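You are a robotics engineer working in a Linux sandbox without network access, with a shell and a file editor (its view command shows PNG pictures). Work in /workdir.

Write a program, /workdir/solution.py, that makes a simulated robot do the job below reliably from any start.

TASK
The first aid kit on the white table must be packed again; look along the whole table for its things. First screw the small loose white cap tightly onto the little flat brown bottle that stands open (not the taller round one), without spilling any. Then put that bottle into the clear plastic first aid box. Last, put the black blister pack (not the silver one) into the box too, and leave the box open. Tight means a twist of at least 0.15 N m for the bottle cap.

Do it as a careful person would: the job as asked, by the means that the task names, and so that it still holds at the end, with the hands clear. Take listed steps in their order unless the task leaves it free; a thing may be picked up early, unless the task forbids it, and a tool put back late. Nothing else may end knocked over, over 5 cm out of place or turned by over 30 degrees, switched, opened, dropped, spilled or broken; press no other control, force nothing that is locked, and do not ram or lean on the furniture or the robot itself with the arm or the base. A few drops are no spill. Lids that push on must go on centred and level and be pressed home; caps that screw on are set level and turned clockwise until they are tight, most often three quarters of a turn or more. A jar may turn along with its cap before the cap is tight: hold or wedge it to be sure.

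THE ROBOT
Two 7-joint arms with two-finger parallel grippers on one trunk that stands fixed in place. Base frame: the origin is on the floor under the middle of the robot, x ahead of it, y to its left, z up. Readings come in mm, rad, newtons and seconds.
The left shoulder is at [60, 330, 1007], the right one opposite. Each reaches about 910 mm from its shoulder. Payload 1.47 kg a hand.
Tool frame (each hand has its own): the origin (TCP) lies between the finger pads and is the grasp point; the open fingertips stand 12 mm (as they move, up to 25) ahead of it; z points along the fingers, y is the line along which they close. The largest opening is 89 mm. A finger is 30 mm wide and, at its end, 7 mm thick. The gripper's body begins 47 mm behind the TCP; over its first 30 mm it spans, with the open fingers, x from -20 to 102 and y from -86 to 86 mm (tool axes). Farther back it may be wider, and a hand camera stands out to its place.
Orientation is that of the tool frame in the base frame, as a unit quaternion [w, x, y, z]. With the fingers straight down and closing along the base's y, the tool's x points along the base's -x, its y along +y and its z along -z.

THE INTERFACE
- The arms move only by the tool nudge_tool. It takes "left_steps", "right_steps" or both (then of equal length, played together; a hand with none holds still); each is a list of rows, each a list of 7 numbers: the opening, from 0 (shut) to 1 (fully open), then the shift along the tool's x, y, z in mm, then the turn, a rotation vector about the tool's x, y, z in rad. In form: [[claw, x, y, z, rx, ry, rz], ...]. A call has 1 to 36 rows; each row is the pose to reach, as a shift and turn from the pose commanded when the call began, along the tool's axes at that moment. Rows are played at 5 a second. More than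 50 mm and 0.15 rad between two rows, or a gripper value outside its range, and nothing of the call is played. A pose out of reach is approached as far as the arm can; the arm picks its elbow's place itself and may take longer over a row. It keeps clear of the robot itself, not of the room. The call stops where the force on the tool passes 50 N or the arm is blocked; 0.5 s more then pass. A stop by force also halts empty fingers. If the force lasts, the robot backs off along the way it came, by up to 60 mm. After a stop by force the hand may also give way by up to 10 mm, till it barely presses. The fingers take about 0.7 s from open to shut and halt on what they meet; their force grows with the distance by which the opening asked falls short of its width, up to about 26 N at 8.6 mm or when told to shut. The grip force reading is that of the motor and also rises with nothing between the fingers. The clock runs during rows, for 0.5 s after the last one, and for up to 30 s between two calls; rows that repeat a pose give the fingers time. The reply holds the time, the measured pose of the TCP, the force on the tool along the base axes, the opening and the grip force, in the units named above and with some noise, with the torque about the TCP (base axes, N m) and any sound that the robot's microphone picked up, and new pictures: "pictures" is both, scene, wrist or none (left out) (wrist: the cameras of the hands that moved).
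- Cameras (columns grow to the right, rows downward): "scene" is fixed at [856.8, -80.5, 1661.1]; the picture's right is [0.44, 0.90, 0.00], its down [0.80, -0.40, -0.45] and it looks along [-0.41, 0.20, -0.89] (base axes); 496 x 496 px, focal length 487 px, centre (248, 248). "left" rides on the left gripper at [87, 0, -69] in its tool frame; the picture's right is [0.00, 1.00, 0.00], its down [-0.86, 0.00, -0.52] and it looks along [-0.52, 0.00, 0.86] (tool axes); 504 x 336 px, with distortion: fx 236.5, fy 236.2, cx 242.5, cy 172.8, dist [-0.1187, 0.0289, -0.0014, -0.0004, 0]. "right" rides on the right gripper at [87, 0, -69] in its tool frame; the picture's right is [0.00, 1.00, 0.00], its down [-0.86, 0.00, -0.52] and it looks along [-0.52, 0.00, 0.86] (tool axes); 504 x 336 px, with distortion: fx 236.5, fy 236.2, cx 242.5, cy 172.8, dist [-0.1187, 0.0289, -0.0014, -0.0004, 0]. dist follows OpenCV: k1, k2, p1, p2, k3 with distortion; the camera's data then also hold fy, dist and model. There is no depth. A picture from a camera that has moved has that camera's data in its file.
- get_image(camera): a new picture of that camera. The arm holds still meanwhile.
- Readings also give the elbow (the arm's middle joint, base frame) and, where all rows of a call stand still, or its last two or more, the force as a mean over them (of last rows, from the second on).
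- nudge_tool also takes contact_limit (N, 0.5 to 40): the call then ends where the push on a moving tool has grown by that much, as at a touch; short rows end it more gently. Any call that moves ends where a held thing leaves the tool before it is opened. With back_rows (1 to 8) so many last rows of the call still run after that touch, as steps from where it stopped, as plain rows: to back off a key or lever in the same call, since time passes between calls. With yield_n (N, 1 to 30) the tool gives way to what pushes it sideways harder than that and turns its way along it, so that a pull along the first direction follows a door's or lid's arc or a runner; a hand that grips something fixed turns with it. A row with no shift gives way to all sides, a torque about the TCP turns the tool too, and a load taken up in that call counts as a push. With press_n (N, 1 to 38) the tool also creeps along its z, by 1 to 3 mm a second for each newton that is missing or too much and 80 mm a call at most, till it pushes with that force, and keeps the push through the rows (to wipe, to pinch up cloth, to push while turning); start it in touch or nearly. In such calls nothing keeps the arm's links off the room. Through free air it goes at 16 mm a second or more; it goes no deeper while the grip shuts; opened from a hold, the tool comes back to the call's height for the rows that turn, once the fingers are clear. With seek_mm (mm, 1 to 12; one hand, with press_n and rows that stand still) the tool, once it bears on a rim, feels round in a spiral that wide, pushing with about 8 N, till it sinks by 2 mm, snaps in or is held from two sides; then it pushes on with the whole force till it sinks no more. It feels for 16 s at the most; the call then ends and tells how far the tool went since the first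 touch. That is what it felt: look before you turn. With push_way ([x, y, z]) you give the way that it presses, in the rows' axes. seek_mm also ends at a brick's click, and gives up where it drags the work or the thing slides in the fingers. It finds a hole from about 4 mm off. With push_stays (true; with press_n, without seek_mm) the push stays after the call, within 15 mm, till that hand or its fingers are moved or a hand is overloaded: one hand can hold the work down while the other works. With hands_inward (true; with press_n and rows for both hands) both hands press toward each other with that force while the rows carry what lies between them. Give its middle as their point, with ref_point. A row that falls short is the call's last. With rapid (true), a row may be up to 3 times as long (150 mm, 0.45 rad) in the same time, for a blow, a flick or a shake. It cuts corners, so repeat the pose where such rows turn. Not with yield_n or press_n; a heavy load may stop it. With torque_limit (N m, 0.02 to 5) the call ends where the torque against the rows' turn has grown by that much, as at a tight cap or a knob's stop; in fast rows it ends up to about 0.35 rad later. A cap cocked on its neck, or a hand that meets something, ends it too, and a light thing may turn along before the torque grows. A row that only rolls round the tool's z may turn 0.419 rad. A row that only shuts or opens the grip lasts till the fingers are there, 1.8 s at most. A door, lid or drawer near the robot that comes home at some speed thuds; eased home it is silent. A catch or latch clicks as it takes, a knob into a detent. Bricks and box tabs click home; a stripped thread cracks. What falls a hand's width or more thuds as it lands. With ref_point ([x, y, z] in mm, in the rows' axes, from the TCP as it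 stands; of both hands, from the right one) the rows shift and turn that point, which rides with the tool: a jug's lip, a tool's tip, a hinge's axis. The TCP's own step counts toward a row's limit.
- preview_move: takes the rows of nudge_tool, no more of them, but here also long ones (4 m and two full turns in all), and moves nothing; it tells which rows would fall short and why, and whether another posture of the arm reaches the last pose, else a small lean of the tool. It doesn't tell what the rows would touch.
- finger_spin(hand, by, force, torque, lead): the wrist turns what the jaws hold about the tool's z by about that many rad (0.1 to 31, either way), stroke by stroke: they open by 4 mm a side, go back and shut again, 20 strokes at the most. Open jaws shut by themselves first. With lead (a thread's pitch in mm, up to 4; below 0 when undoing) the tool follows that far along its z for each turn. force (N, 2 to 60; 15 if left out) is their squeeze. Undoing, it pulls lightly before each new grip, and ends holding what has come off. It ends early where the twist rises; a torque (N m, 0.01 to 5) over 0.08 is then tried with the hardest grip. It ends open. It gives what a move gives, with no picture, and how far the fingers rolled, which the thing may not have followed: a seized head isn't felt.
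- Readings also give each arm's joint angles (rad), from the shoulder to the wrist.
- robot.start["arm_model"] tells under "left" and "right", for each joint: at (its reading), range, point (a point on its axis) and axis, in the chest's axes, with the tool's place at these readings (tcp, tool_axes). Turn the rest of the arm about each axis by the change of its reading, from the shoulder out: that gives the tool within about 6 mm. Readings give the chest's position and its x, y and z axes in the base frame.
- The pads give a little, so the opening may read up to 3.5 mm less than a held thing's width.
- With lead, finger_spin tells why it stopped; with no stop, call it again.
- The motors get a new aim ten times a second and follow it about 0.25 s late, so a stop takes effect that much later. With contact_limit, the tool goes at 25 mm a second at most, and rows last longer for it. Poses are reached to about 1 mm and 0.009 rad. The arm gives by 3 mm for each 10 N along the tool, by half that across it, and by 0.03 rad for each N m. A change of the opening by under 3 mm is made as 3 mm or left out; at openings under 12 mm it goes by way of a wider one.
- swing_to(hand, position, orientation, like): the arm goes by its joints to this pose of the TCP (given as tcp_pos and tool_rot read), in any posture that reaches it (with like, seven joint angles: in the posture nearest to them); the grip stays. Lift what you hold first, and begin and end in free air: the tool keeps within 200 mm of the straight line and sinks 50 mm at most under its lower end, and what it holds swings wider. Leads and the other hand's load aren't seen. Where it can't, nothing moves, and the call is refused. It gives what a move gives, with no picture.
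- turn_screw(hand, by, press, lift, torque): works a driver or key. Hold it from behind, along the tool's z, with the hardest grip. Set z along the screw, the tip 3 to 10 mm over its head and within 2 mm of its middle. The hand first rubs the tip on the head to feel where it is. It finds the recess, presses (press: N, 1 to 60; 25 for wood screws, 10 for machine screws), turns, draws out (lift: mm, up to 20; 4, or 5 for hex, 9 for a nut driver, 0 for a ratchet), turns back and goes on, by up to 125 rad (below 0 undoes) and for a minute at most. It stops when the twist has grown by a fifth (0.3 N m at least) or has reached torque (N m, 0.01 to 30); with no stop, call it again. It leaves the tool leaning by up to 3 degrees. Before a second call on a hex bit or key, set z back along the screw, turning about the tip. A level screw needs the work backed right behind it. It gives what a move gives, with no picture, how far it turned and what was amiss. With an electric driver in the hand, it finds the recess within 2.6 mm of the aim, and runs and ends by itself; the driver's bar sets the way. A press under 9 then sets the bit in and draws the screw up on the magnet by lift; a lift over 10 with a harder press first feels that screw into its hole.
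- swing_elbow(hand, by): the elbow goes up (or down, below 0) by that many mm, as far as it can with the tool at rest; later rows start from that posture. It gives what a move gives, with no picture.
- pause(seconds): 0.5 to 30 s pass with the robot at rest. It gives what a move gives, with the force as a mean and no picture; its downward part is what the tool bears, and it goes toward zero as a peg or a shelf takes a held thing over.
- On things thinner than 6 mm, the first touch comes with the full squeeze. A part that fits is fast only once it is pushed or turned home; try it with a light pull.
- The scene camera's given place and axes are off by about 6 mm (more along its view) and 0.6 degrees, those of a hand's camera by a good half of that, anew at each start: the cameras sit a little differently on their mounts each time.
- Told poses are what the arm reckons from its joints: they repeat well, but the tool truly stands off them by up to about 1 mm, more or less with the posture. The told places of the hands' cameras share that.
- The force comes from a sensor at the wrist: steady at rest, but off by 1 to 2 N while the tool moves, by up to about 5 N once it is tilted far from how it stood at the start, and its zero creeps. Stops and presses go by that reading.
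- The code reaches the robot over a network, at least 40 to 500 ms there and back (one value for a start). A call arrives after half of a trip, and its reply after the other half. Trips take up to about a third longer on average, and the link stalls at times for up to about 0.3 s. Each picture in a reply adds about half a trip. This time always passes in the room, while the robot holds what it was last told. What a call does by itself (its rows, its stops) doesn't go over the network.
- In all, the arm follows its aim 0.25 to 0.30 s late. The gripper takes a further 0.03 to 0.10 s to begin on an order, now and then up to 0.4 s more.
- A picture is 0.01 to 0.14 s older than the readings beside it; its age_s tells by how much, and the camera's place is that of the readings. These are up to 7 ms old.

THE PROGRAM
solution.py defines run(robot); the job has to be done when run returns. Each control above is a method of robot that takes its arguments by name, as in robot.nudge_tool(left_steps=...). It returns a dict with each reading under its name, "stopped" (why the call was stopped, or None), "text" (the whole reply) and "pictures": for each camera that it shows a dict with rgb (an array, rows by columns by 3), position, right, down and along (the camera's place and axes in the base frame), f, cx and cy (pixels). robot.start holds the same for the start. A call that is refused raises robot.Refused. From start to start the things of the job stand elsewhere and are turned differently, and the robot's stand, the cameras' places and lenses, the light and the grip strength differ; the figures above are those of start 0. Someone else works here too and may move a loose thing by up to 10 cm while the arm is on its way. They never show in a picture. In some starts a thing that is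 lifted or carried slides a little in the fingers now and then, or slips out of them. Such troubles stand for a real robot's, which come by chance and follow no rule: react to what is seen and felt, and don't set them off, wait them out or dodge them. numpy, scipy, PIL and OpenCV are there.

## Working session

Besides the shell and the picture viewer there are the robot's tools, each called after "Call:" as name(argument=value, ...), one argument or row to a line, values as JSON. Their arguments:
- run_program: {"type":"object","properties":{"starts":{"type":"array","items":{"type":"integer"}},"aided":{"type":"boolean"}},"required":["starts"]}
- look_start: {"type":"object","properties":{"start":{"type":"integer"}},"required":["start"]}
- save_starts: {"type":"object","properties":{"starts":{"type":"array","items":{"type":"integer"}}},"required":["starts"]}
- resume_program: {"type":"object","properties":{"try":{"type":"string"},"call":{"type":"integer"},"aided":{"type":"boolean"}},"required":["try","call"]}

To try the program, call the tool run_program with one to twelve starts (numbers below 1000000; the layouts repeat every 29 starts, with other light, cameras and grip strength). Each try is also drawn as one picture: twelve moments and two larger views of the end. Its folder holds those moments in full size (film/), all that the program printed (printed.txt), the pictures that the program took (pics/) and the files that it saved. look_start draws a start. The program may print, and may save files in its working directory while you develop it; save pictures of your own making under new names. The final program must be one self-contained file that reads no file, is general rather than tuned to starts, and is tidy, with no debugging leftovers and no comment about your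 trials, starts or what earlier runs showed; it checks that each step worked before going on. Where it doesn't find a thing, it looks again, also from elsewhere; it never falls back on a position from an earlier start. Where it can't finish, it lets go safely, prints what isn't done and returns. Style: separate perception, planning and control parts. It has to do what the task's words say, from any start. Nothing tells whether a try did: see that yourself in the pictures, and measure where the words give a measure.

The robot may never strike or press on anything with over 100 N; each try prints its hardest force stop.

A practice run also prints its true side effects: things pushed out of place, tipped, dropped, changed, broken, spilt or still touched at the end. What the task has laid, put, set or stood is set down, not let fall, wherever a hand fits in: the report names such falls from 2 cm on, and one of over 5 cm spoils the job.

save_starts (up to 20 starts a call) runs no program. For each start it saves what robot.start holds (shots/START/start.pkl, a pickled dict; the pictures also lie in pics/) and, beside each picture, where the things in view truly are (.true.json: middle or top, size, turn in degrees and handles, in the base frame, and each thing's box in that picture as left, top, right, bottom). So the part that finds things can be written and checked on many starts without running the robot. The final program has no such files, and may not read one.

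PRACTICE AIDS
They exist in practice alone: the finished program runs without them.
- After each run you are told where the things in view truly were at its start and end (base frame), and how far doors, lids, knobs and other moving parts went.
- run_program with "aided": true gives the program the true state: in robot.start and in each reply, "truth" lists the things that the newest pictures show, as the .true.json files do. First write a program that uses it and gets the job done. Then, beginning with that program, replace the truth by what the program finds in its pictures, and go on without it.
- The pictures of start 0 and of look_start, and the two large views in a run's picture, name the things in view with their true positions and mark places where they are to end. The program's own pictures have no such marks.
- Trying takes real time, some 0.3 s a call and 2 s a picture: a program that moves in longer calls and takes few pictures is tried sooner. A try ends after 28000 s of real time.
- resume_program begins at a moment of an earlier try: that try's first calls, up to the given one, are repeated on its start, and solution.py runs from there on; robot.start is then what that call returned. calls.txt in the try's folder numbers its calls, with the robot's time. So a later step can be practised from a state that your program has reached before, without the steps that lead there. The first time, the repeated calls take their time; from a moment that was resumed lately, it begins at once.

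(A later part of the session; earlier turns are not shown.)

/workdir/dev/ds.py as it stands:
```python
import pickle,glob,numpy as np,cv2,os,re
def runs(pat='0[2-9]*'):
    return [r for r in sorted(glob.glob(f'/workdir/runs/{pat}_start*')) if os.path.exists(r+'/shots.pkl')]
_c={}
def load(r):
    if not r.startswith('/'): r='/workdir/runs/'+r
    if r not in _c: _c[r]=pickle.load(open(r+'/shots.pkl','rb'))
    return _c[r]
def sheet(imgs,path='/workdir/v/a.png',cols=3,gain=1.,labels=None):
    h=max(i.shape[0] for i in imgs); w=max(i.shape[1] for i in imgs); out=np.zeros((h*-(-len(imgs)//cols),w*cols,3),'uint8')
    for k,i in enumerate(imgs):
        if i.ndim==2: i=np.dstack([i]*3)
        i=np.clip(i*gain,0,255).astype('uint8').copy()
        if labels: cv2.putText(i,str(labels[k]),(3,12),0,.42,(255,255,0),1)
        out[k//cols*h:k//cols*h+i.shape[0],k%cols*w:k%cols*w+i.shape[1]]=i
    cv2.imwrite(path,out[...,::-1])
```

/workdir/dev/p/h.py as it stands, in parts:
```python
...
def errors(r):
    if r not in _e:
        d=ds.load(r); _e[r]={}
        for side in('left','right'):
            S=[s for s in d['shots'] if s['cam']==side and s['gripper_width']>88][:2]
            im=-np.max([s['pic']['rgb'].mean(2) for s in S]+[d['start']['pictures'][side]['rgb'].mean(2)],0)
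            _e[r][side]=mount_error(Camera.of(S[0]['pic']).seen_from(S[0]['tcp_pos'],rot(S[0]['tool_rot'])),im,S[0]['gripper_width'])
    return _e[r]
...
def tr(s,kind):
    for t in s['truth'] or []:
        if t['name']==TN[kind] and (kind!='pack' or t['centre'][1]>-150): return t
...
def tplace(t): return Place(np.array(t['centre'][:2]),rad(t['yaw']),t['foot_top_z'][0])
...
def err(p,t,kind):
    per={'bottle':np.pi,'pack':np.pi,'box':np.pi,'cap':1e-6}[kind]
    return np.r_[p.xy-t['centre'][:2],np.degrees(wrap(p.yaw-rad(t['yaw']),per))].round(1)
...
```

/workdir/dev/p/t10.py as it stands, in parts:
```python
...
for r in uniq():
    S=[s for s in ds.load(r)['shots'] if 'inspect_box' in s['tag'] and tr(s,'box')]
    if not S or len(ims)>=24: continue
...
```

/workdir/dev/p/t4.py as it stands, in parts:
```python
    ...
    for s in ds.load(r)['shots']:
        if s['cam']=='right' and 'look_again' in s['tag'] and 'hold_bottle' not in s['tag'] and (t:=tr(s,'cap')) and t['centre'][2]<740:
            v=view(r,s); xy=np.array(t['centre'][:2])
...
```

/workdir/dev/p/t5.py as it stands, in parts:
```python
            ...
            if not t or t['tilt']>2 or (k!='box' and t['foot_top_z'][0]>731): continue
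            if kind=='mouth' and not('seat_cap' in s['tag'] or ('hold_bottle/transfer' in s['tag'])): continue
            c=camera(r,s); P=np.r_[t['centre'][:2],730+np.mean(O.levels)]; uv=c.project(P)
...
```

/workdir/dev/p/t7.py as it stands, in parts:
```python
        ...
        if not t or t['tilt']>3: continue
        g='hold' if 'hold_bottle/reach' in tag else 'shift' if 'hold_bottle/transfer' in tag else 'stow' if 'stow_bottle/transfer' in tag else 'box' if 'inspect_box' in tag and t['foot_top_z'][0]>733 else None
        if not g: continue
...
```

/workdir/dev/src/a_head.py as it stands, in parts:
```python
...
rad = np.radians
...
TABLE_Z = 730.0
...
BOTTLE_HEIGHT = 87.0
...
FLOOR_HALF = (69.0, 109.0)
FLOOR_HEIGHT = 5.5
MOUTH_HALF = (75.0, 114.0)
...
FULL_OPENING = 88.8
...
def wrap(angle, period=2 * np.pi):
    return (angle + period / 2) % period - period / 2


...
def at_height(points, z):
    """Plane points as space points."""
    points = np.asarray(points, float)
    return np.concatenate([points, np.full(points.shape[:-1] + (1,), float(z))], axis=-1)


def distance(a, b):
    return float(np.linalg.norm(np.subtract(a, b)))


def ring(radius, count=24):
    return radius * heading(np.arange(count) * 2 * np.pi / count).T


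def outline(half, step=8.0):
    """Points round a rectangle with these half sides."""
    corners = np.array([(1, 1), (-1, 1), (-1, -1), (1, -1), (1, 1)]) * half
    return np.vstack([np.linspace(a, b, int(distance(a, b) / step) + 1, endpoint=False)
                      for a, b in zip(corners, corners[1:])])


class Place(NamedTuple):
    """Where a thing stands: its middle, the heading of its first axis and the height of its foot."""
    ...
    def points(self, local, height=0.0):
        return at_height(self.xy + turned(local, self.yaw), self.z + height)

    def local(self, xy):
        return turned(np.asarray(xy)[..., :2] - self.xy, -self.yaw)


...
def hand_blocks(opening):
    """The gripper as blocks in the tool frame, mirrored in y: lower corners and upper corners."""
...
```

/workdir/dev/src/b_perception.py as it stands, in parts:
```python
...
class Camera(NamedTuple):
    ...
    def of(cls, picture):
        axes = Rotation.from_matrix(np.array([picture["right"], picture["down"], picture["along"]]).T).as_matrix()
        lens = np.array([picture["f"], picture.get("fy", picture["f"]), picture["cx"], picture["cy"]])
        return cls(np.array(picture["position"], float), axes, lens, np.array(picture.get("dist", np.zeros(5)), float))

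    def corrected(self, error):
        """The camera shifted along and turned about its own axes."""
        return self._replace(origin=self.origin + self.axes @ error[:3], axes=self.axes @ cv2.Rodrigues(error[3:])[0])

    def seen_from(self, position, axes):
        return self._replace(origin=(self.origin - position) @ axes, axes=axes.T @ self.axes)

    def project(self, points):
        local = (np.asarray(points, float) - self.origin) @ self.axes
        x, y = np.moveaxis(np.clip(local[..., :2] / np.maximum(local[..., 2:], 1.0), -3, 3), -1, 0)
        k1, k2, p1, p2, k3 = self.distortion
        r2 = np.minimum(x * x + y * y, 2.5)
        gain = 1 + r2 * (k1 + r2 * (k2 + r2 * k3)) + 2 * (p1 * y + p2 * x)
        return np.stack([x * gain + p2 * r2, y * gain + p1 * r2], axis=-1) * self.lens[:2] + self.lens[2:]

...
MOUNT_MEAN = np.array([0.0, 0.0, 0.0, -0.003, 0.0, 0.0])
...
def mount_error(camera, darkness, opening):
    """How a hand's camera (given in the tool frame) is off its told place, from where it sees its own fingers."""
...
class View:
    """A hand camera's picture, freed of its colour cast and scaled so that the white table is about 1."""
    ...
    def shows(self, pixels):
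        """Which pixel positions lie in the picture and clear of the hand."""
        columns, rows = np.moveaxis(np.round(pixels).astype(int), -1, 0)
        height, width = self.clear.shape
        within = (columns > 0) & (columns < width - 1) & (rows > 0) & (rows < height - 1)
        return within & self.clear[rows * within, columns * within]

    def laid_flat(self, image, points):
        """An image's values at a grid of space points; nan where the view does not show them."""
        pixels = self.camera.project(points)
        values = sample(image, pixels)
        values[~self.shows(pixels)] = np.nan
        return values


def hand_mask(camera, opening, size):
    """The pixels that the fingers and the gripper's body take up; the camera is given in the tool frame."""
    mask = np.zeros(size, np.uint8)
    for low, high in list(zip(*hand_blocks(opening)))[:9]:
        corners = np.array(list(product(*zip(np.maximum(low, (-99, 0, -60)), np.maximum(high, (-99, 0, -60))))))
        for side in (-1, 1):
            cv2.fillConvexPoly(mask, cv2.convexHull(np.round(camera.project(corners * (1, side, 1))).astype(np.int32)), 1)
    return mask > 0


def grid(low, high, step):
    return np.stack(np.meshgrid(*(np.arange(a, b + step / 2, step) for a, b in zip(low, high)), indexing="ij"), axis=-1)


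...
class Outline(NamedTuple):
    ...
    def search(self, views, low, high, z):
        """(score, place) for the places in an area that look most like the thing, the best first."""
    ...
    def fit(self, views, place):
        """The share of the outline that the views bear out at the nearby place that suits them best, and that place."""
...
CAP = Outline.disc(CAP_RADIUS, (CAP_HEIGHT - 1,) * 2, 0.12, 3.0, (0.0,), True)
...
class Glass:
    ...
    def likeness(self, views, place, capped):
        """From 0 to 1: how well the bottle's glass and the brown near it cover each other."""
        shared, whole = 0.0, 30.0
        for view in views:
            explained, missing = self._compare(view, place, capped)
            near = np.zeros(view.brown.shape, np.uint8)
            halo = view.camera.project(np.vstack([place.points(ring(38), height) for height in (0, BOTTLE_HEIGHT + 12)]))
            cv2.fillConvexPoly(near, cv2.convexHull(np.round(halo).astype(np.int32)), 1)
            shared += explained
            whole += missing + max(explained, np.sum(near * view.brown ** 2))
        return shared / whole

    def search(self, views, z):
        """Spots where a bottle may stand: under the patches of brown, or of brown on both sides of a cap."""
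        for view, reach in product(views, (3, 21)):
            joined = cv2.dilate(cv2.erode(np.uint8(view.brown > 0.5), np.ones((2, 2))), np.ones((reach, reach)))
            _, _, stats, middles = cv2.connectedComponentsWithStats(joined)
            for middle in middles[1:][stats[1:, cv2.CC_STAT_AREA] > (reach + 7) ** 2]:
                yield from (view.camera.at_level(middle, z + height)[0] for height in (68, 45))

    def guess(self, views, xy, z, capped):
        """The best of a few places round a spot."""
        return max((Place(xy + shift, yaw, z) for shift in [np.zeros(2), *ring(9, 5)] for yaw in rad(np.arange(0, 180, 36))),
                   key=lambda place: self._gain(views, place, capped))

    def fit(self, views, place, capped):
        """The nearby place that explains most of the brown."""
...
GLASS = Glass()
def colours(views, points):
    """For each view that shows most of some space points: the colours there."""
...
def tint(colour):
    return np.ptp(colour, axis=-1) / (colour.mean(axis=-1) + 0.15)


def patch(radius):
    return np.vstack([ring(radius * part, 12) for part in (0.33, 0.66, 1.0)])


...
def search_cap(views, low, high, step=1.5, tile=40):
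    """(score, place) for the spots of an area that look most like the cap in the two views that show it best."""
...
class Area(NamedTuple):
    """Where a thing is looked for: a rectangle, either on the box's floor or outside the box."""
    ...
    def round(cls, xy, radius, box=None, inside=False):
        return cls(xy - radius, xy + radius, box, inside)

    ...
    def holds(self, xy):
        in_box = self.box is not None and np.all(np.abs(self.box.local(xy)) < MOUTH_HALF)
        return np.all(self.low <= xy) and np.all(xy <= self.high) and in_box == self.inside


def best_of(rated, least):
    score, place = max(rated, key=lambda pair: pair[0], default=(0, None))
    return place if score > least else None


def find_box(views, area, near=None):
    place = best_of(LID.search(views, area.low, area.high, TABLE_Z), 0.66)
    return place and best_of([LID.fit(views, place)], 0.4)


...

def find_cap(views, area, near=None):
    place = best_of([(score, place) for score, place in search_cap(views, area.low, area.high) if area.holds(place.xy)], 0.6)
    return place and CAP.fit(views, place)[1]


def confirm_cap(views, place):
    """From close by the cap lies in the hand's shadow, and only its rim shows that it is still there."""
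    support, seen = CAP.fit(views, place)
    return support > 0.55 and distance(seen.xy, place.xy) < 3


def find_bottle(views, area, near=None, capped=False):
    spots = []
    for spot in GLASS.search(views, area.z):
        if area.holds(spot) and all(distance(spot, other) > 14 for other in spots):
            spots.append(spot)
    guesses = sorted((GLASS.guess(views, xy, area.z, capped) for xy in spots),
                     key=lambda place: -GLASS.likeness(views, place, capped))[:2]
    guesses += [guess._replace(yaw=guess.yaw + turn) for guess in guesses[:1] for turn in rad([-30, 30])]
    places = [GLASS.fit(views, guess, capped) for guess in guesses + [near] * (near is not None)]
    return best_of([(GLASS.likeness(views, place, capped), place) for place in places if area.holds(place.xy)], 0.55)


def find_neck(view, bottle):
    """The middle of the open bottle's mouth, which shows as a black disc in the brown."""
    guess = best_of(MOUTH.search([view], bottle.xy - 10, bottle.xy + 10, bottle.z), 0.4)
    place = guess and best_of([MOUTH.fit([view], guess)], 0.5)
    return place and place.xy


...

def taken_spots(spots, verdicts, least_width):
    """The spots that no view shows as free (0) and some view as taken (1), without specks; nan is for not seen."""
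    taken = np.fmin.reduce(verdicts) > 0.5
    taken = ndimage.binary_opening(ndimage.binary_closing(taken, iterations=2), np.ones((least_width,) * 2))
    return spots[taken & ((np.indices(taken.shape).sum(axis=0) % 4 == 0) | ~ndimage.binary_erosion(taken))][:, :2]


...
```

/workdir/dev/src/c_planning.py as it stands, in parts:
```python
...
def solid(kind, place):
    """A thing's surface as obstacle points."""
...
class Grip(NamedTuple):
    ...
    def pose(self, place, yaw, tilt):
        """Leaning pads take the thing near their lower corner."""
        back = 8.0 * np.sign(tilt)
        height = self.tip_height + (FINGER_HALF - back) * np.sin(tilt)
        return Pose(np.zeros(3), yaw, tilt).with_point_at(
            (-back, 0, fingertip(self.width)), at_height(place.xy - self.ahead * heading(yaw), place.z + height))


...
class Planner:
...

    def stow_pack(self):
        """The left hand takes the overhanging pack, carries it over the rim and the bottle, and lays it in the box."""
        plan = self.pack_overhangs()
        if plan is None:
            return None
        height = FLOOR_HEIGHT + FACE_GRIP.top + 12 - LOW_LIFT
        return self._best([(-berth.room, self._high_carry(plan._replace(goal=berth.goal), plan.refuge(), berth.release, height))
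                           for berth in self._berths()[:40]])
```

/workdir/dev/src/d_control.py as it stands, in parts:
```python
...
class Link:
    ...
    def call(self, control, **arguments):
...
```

View /workdir/v/a.png

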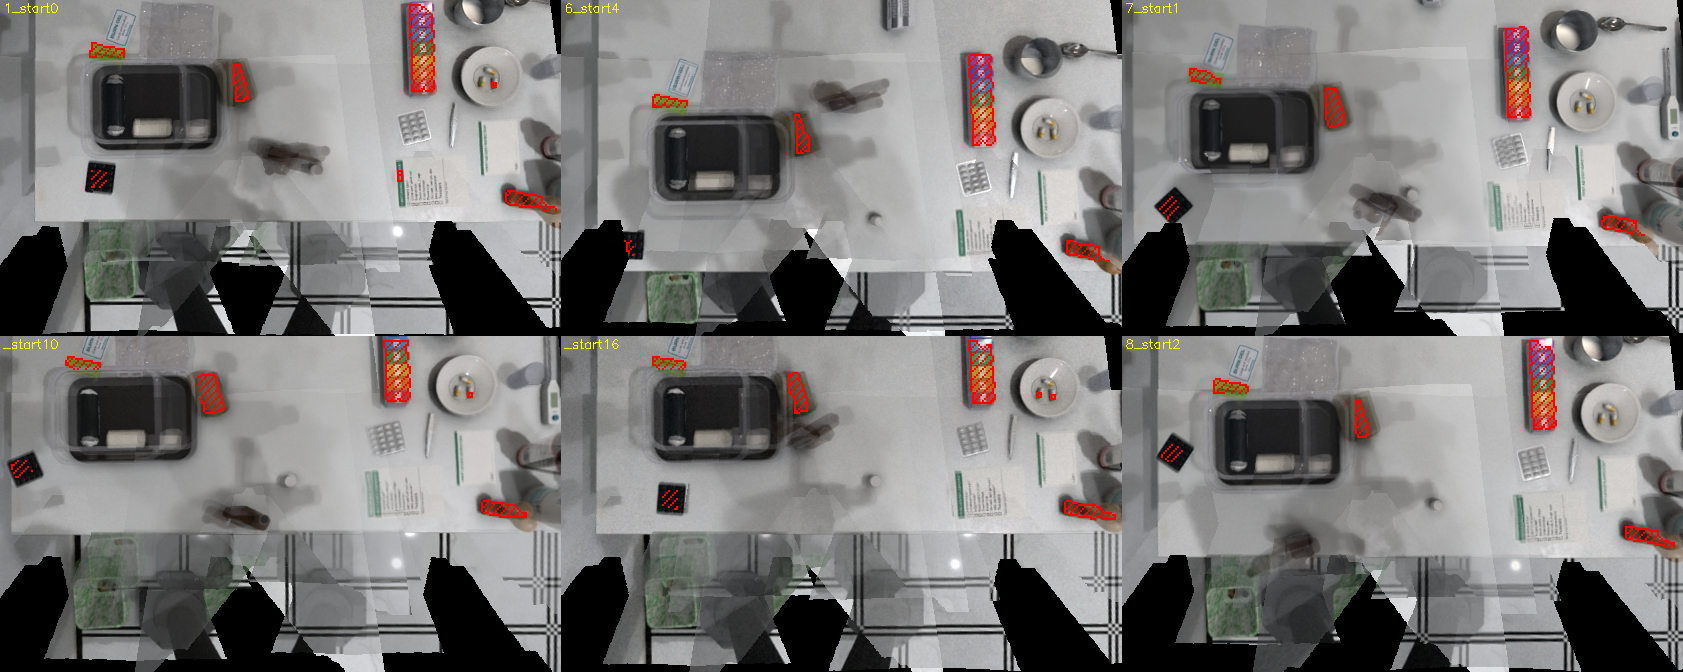

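```bash
cd /workdir/dev && python3 - <<'E'
s=open('src/b_perception.py').read()
s=s.replace('''def hand_mask(camera, opening, size):''','''def silhouette(camera, points, size, margin=0):
    """The pixels that the hull of some space points takes up, and a margin round them."""
    mask = np.zeros(size, np.uint8)
    cv2.fillConvexPoly(mask, cv2.convexHull(np.round(camera.project(points)).astype(np.int32)), 1)
    return cv2.dilate(mask, np.ones((2 * margin + 1,) * 2)) > 0


def hand_mask(camera, opening, size):''')
i=s.index("    mask = np.zeros(size, np.uint8)\n    for low, high in list"); j=s.index("\n\ndef grid(")
s=s[:i]+'''    blocks = np.maximum(hand_blocks(opening), (-np.inf, 0, -60)).transpose(1, 2, 0)[:9]
    return np.any([silhouette(camera, np.array(list(product(*block))) * (1, side, 1), size)
                   for block in blocks for side in (-1, 1)], axis=0)
'''+s[j:]
s=s.replace('''    def laid_flat(self, image, points):''','''    def outside(self, clouds, margin):
        """The pixels that show neither the hand nor any of some things, given as point clouds."""
        return np.all([self.clear] + [~silhouette(self.camera, cloud, self.clear.shape, margin) for cloud in clouds], axis=0)

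    def laid_flat(self, image, points):''')
i=s.index("            near = np.zeros(view.brown.shape"); j=s.index("            shared += explained")
s=s[:i]+'''            halo = np.vstack([place.points(ring(38), height) for height in (0, BOTTLE_HEIGHT + 12)])
'''+s[j:]
s=s.replace("np.sum(near * view.brown ** 2))","np.sum(view.brown[silhouette(view.camera, halo, view.clear.shape)] ** 2))")
i=s.index("def find_cap("); j=s.index("def find_neck(")
s=s[:i]+'''def find_cap(views, area, near=None):
    if near and distance(views[0].camera.origin, near.points((0, 0))) < 185:
        # From close by the cap lies in the hand's shadow, and only its rim shows that it is still there.
        support, seen = CAP.fit(views, near)
        return near if support > 0.55 and distance(seen.xy, near.xy) < 3 else None
    place = best_of([(score, place) for score, place in search_cap(views, area.low, area.high) if area.holds(place.xy)], 0.6)
    return place and CAP.fit(views, place)[1]


def find_bottle(views, area, near=None):
    spots, rated = [], []
    for spot in GLASS.search(views, area.z):
        if area.holds(spot) and all(distance(spot, other) > 14 for other in spots):
            spots.append(spot)
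    for capped in (False, True):
        guesses = sorted((GLASS.guess(views, xy, area.z, capped) for xy in spots),
                         key=lambda place: -GLASS.likeness(views, place, capped))[:2]
        guesses += [guess._replace(yaw=guess.yaw + turn) for guess in guesses[:1] for turn in rad([-30, 30])]
        places = [GLASS.fit(views, guess, capped) for guess in guesses + [near] * (near is not None)]
        rated += [(GLASS.likeness(views, place, capped), place) for place in places if area.holds(place.xy)]
    return best_of(rated, 0.55)


FINDERS = {"box": find_box, "pack": find_pack, "cap": find_cap, "bottle": find_bottle}


'''+s[j:]
i=s.index("def taken_spots(")
s=s[:i]+'''def taken_spots(spots, verdicts):
    """The spots of a grid that some view shows as taken (1) and none as free (0), without specks; nan is for unseen."""
    taken = np.fmin.reduce(verdicts + [np.full(spots.shape[:2], np.nan)]) > 0.5
    taken = ndimage.binary_opening(ndimage.binary_closing(taken, iterations=2), np.ones((3, 3)))
    thinned = (np.indices(taken.shape) % 3 == 0).all(axis=0) | ~ndimage.binary_erosion(taken)
    return spots[taken & thinned][:, :2]


def box_contents(views, box, known):
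    """The spots of the box's floor that are taken by other things than the known ones, given as point clouds."""
    spots, verdicts = box.points(grid(np.negative(FLOOR_HALF), FLOOR_HALF, 2.0), FLOOR_HEIGHT + 14), []
    for view in views:
        inner = box.points(outline(np.subtract(FLOOR_HALF, 5)), FLOOR_HEIGHT)
        floor = silhouette(view.camera, inner, view.clear.shape) & view.outside(known, 4)
        if floor.sum() > 1000:
            shade = view.shade - np.median(view.shade[floor])
            red, green, blue = np.moveaxis(np.log(cv2.GaussianBlur(view.colour, (0, 0), 2.0) + 0.03), 2, 0)
            warmth = red - (green + blue) / 2
            other = (shade > 0.55) | (shade < -0.45) | ((np.abs(warmth - np.median(warmth[floor])) > 0.07) & (shade < 0.2))
            verdicts.append(view.laid_flat(np.float32(np.where(floor, other, np.nan)), spots))
    return taken_spots(spots, verdicts)


def table_clutter(views, area, edge, known):
    """The spots of the table where coloured or black things lie, other than the known ones, given as point clouds."""
    spots, verdicts = at_height(grid(area.low, area.high, 4.0), TABLE_Z + 12), []
    for view in views:
        colour = cv2.GaussianBlur(view.colour, (0, 0), 1.2)
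        other = (tint(colour) > 0.2) | (colour.mean(axis=2) < 0.22)
        verdicts.append(view.laid_flat(np.float32(np.where(view.outside(known, 4), other, np.nan)), spots))
    spots = taken_spots(spots, verdicts)
    return spots[edge.local(spots)[:, 0] > 12]


def table_edge(views, things, step=2.0):
    """The table's front edge, facing inward: the straight line before some spots of the table that two views agree on."""
    low, high = np.min(things, axis=0), np.max(things, axis=0)
    spots, rated = grid((-330, -300), (-4, 300), step), []
    for yaw in rad(np.arange(-8, 8.1, 0.5)):
        frame, lines = Place(np.array([low[0], (low[1] + high[1]) / 2]), yaw), []
        for view in views:
            shade = view.laid_flat(view.shade, frame.points(spots))
            strength = np.clip(np.abs(ndimage.convolve1d(np.gradient(shade, axis=0), np.ones(7) / 7, axis=1)) / 0.025, 0, 1)
            line = np.nansum(strength, axis=1) / np.maximum(np.sum(strength == strength, axis=1), 200 / step)
            lines.append(ndimage.maximum_filter1d(line - ndimage.median_filter(line, 15), 3))
        agreed = ndimage.uniform_filter1d(np.sort(lines, axis=0)[-2], 3)
        rated.append((agreed.max(), Place(frame.points((spots[agreed.argmax(), 0, 0], 0))[:2], yaw)))
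    return best_of(rated, 0.3)


class Eyes:
    """Takes pictures with the hands' cameras, and learns from the first ones how each camera sits on its mount."""

    def __init__(self, link):
        self.link = link
        self.errors = {"left": MOUNT_MEAN, "right": MOUNT_MEAN}
        self.open_handed = {"left": [], "right": []}

    def view(self, hand):
        picture = self.link.call("get_image", camera=hand.side)["pictures"][hand.side]
        camera, rgb, earlier = Camera.of(picture), picture["rgb"], self.open_handed[hand.side]
        mounted = camera.seen_from(hand.pose.position, hand.axes)
        if hand.width > FULL_OPENING - 0.5 and len(earlier) < 3:
            earlier.append(rgb.mean(axis=2, dtype=np.float32))
            error, misfit = mount_error(mounted, -np.max(earlier, axis=0), hand.width)
            if misfit < 0.35:
                self.errors[hand.side] = error
        error = self.errors[hand.side]
        return View(rgb, camera.corrected(error), hand_mask(mounted.corrected(error), hand.width, rgb.shape[:2]))
'''
open('src/b_perception.py','w').write(s)
E
sed -i "s/im=-np.max(\[s\['pic'\]\['rgb'\].mean(2) for s in S\]+\[d\['start'\]\['pictures'\]\[side\]\['rgb'\].mean(2)\],0)/im=-np.max([s['pic']['rgb'].mean(2) for s in S],0).astype('f')/" p/h.py
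cat > p/t12.py <<'E'
from h import *
import collections,sys
G=collections.defaultdict(list); ims=[];lab=[]
for r in ds.runs(sys.argv[1]):
    S=ds.load(r)['shots']; box=None
    for i,s in enumerate(S):
        tag=s['tag']
        if s['cam']=='scene': continue
        if tr(s,'box'): box=tplace(tr(s,'box'))._replace(z=730.)
        if 'survey' in tag: continue
        v=view(r,s)
        if 'seat_cap' in tag:
            t=tr(s,'bottle'); xy=find_neck(v,tplace(t)._replace(xy=np.array(t['centre'][:2])+(5,-4)))
            G['neck'].append(np.r_[xy-t['centre'][:2],0] if xy is not None else [99,99,0]); continue
        if 'inspect_box' in tag:
            if 'inspect_box' in S[i-1]['tag'] and S[i-1]['n']>s['n']-4 and (i<2 or S[i-2]['n']<s['n']-7 or 'inspect_box' not in S[i-2]['tag']):
                V=[view(r,S[i-1]),v]; b=find_box(V,Area.round(box.xy+(7,5),130)); G['box'].append(err(b,tr(s,'box'),'box')); known=[]
                for k in('bottle','pack'):
                    t=tr(s,k); isin=bool(t) and np.all(np.abs(box.local(t['centre']))<MOUTH_HALF); p=FINDERS[k](V,Area.round(b.xy,120,b,True))
                    if bool(p)!=isin: print('inbox',k,r[-11:],i,isin)
                    elif p: G['in '+k].append(err(p,t,k))
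                    if p: known.append(solid(k,p))
                if len(ims)<12 and len(known)<2:
                    C=box_contents(V,b,known); g=grid((-80,-120),(80,120),.7); im=np.nan_to_num(V[0].laid_flat(V[0].colour,b.points(g,19.5))**.6*220).clip(0,255).astype('uint8')
                    for q in b.local(C): a,c=((q+(80,120))/.7).astype(int); im[a:a+2,c:c+2]=(255,0,0)
                    ims.append(im[::-1,::-1]); lab.append(r[-11:])
            continue
        k='pack' if 'stow_pack' in tag else 'bottle' if 'bottle/' in tag.replace('cap_bottle/','') else 'cap'
        t=tr(s,k)
        if not t or t['tilt']>3 or not 'look_again' in tag: continue
        p0=tplace(t); near=p0._replace(xy=p0.xy+(1.5,-1),yaw=p0.yaw+.05); inside=bool(np.all(np.abs(box.local(p0.xy))<MOUTH_HALF))
        if not v.shows(v.camera.project(t['centre'])) and k!='pack': continue
        p=FINDERS[k]([v],Area.round(near.xy,130,box,inside),near); g=k+(' close' if distance(v.camera.origin,t['centre'])<180 else '')+(' drag' if 'slide' in tag else '')+(' hold' if 'hold_bottle/reach' in tag else '')
        if p is None: print('none',g,r[-11:],i); continue
        e=err(p,t,k); e[2]=wrap(e[2],90); G[g].append(e)
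        if np.abs(e[:2]).max()>4 or abs(e[2])>5: print(g,r[-11:],i,e)
for g,E in G.items(): E=np.array(E); print(g,len(E),'med',np.median(E,0).round(2),'sd',E.std(0).round(2),'max',np.abs(E).max(0).round(1))
if ims: ds.sheet(ims,cols=4,labels=lab)
E
cd p; time python3 t12.py '02[128]'
```

```text
inbox pack /021_start0 13 False
none pack close /021_start0 25
none pack close /021_start4 21
bottle close hold /022_start1 8 [-2.7  4.2  0.7]
bottle /022_start2 14 [-0.4 -1.7  5.7]
none cap close 022_start20 10
inbox pack 022_start20 18 False
bottle hold 022_start23 7 [ 3.2 -5.4  1.2]
inbox pack /022_start3 18 False
none pack close /022_start3 20
inbox pack /022_start5 13 False
bottle close hold /022_start8 8 [2.6 1.8 8.4]
inbox pack /022_start8 18 False
none pack close /022_start8 20
none cap close /022_start9 14
inbox pack /022_start9 17 False
inbox pack /022_start9 22 False
inbox pack /028_start2 27 False
none cap close 028_start21 10
inbox pack 028_start21 36 False
inbox pack 028_start21 45 False
inbox pack 028_start21 66 False
inbox pack /028_start5 13 False
inbox pack /028_start5 26 False
none cap close /028_start9 14
inbox pack /028_start9 17 False
inbox pack /028_start9 21 False
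pack close drag /028_start9 25 [-0.8  4.7 -0.1]
inbox pack /028_start9 31 False
bottle 42 med [ 0.3  -0.55 -0.1 ] sd [0.69 0.93 1.37] max [1.9 2.  5.7]
bottle close 26 med [ 0.2 -0.3  0.2] sd [0.71 0.81 1.29] max [1.9 2.  2.7]
bottle hold 18 med [0.25 0.3  1.  ] sd [1.54 2.25 0.84] max [3.2 5.4 2.9]
bottle close hold 14 med [0.55 0.3  1.45] sd [1.5  2.14 1.95] max [2.9 4.2 8.4]
cap 16 med [ 0.7 -0.4  0. ] sd [0.65 0.66 0.  ] max [1.8 1.5 0. ]
cap close 12 med [ 1.5 -1.   0. ] sd [0. 0. 0.] max [1.5 1.  0. ]
neck 18 med [0.27 0.2  0.  ] sd [0.5 0.6 0. ] max [1.3 1.2 0. ]
box 43 med [ 0.7 -0.3 -0.1] sd [1.31 1.14 0.44] max [2.7 2.4 1.4]
in bottle 27 med [ 1.2 -0.7 -0.2] sd [0.76 1.   0.9 ] max [2.5 2.3 2.4]
pack 29 med [-0.2  0.  -0.1] sd [0.77 0.77 0.38] max [2.2 2.2 1.1]
pack close 21 med [-0.2 -0.5 -0.1] sd [1.42 1.45 0.37] max [3.  3.3 0.9]
in pack 6 med [1.3 0.1 0. ] sd [ 1.6   0.84 33.39] max [ 2.8  1.1 89.6]
pack drag 16 med [ 0.35 -0.15  0.05] sd [0.58 0.87 0.36] max [1.4 2.  0.7]
pack close drag 9 med [ 0.2 -1.2 -0.1] sd [1.26 2.62 0.33] max [2.9 4.7 1. ]
real	2m4.084s
user	2m1.365s
sys	0m0.599s
```

View /workdir/v/a.png

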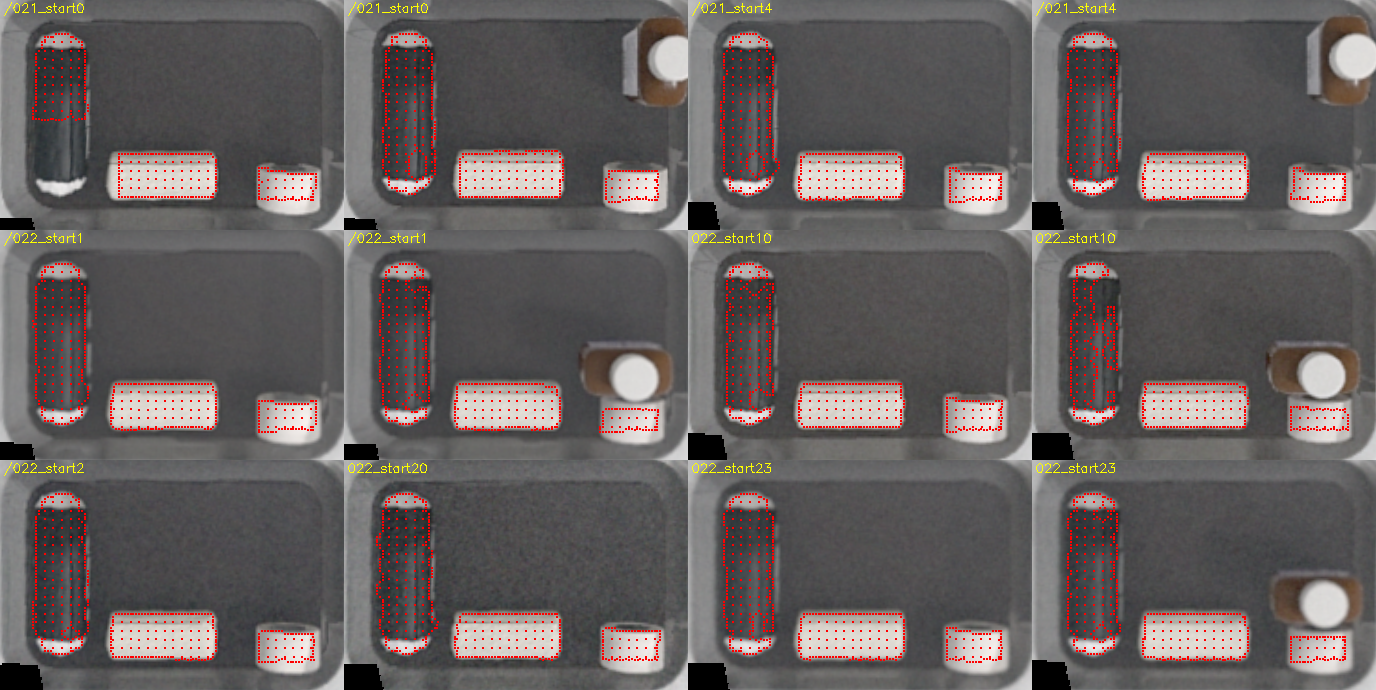

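```bash
cd /workdir/dev && cat > p/t13.py <<'E'
from h import *
out={True:[],False:[]}
for r in ds.runs('02[1-8]'):
    S=ds.load(r)['shots']
    for i,s in enumerate(S):
        if 'inspect_box' in s['tag'] and 'inspect_box' in S[i-1]['tag'] and tr(s,'box') and s['cam']=='left' and abs(s['tcp_pos'][1]-S[i-1]['tcp_pos'][1]-60)<9:
            V=[view(r,S[i-1]),view(r,s)]; b=tplace(tr(s,'box'))._replace(z=730.); A=Area.round(b.xy,120,b,True); t=tr(s,'pack')
            fl=np.mean([np.median(c.mean(1)) for c in colours(V,b.points(grid((-60,-100),(60,100),8).reshape(-1,2),5.5))])
            for sc,g in [c for c in PACK.search(V,A.low,A.high,A.z) if A.holds(c[1].xy)][:3]:
                q,p=max((PACK.fit(V,g._replace(yaw=g.yaw+turn)) for turn in(0,np.pi/2)),key=lambda x:x[0])
                gr=[np.percentile(c.mean(1),[50,80]) for c in colours(V,p.points(patch(26),2))]
                if gr: out[bool(t and distance(p.xy,t['centre'][:2])<8)].append((sc,q,*np.min(gr,0),*(np.min(gr,0)/fl)))
for k,v in out.items(): v=np.array(v); print(k,len(v),v.min(0).round(2),v.max(0).round(2))
E
cd p; python3 t13.py
```

```text
True 6 [0.8  0.66 0.05 0.08 0.28 0.46] [0.89 0.97 0.06 0.12 0.34 0.68]
False 123 [0.49 0.41 0.06 0.13 0.34 0.78] [0.75 0.76 0.25 0.61 1.36 3.34]
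```

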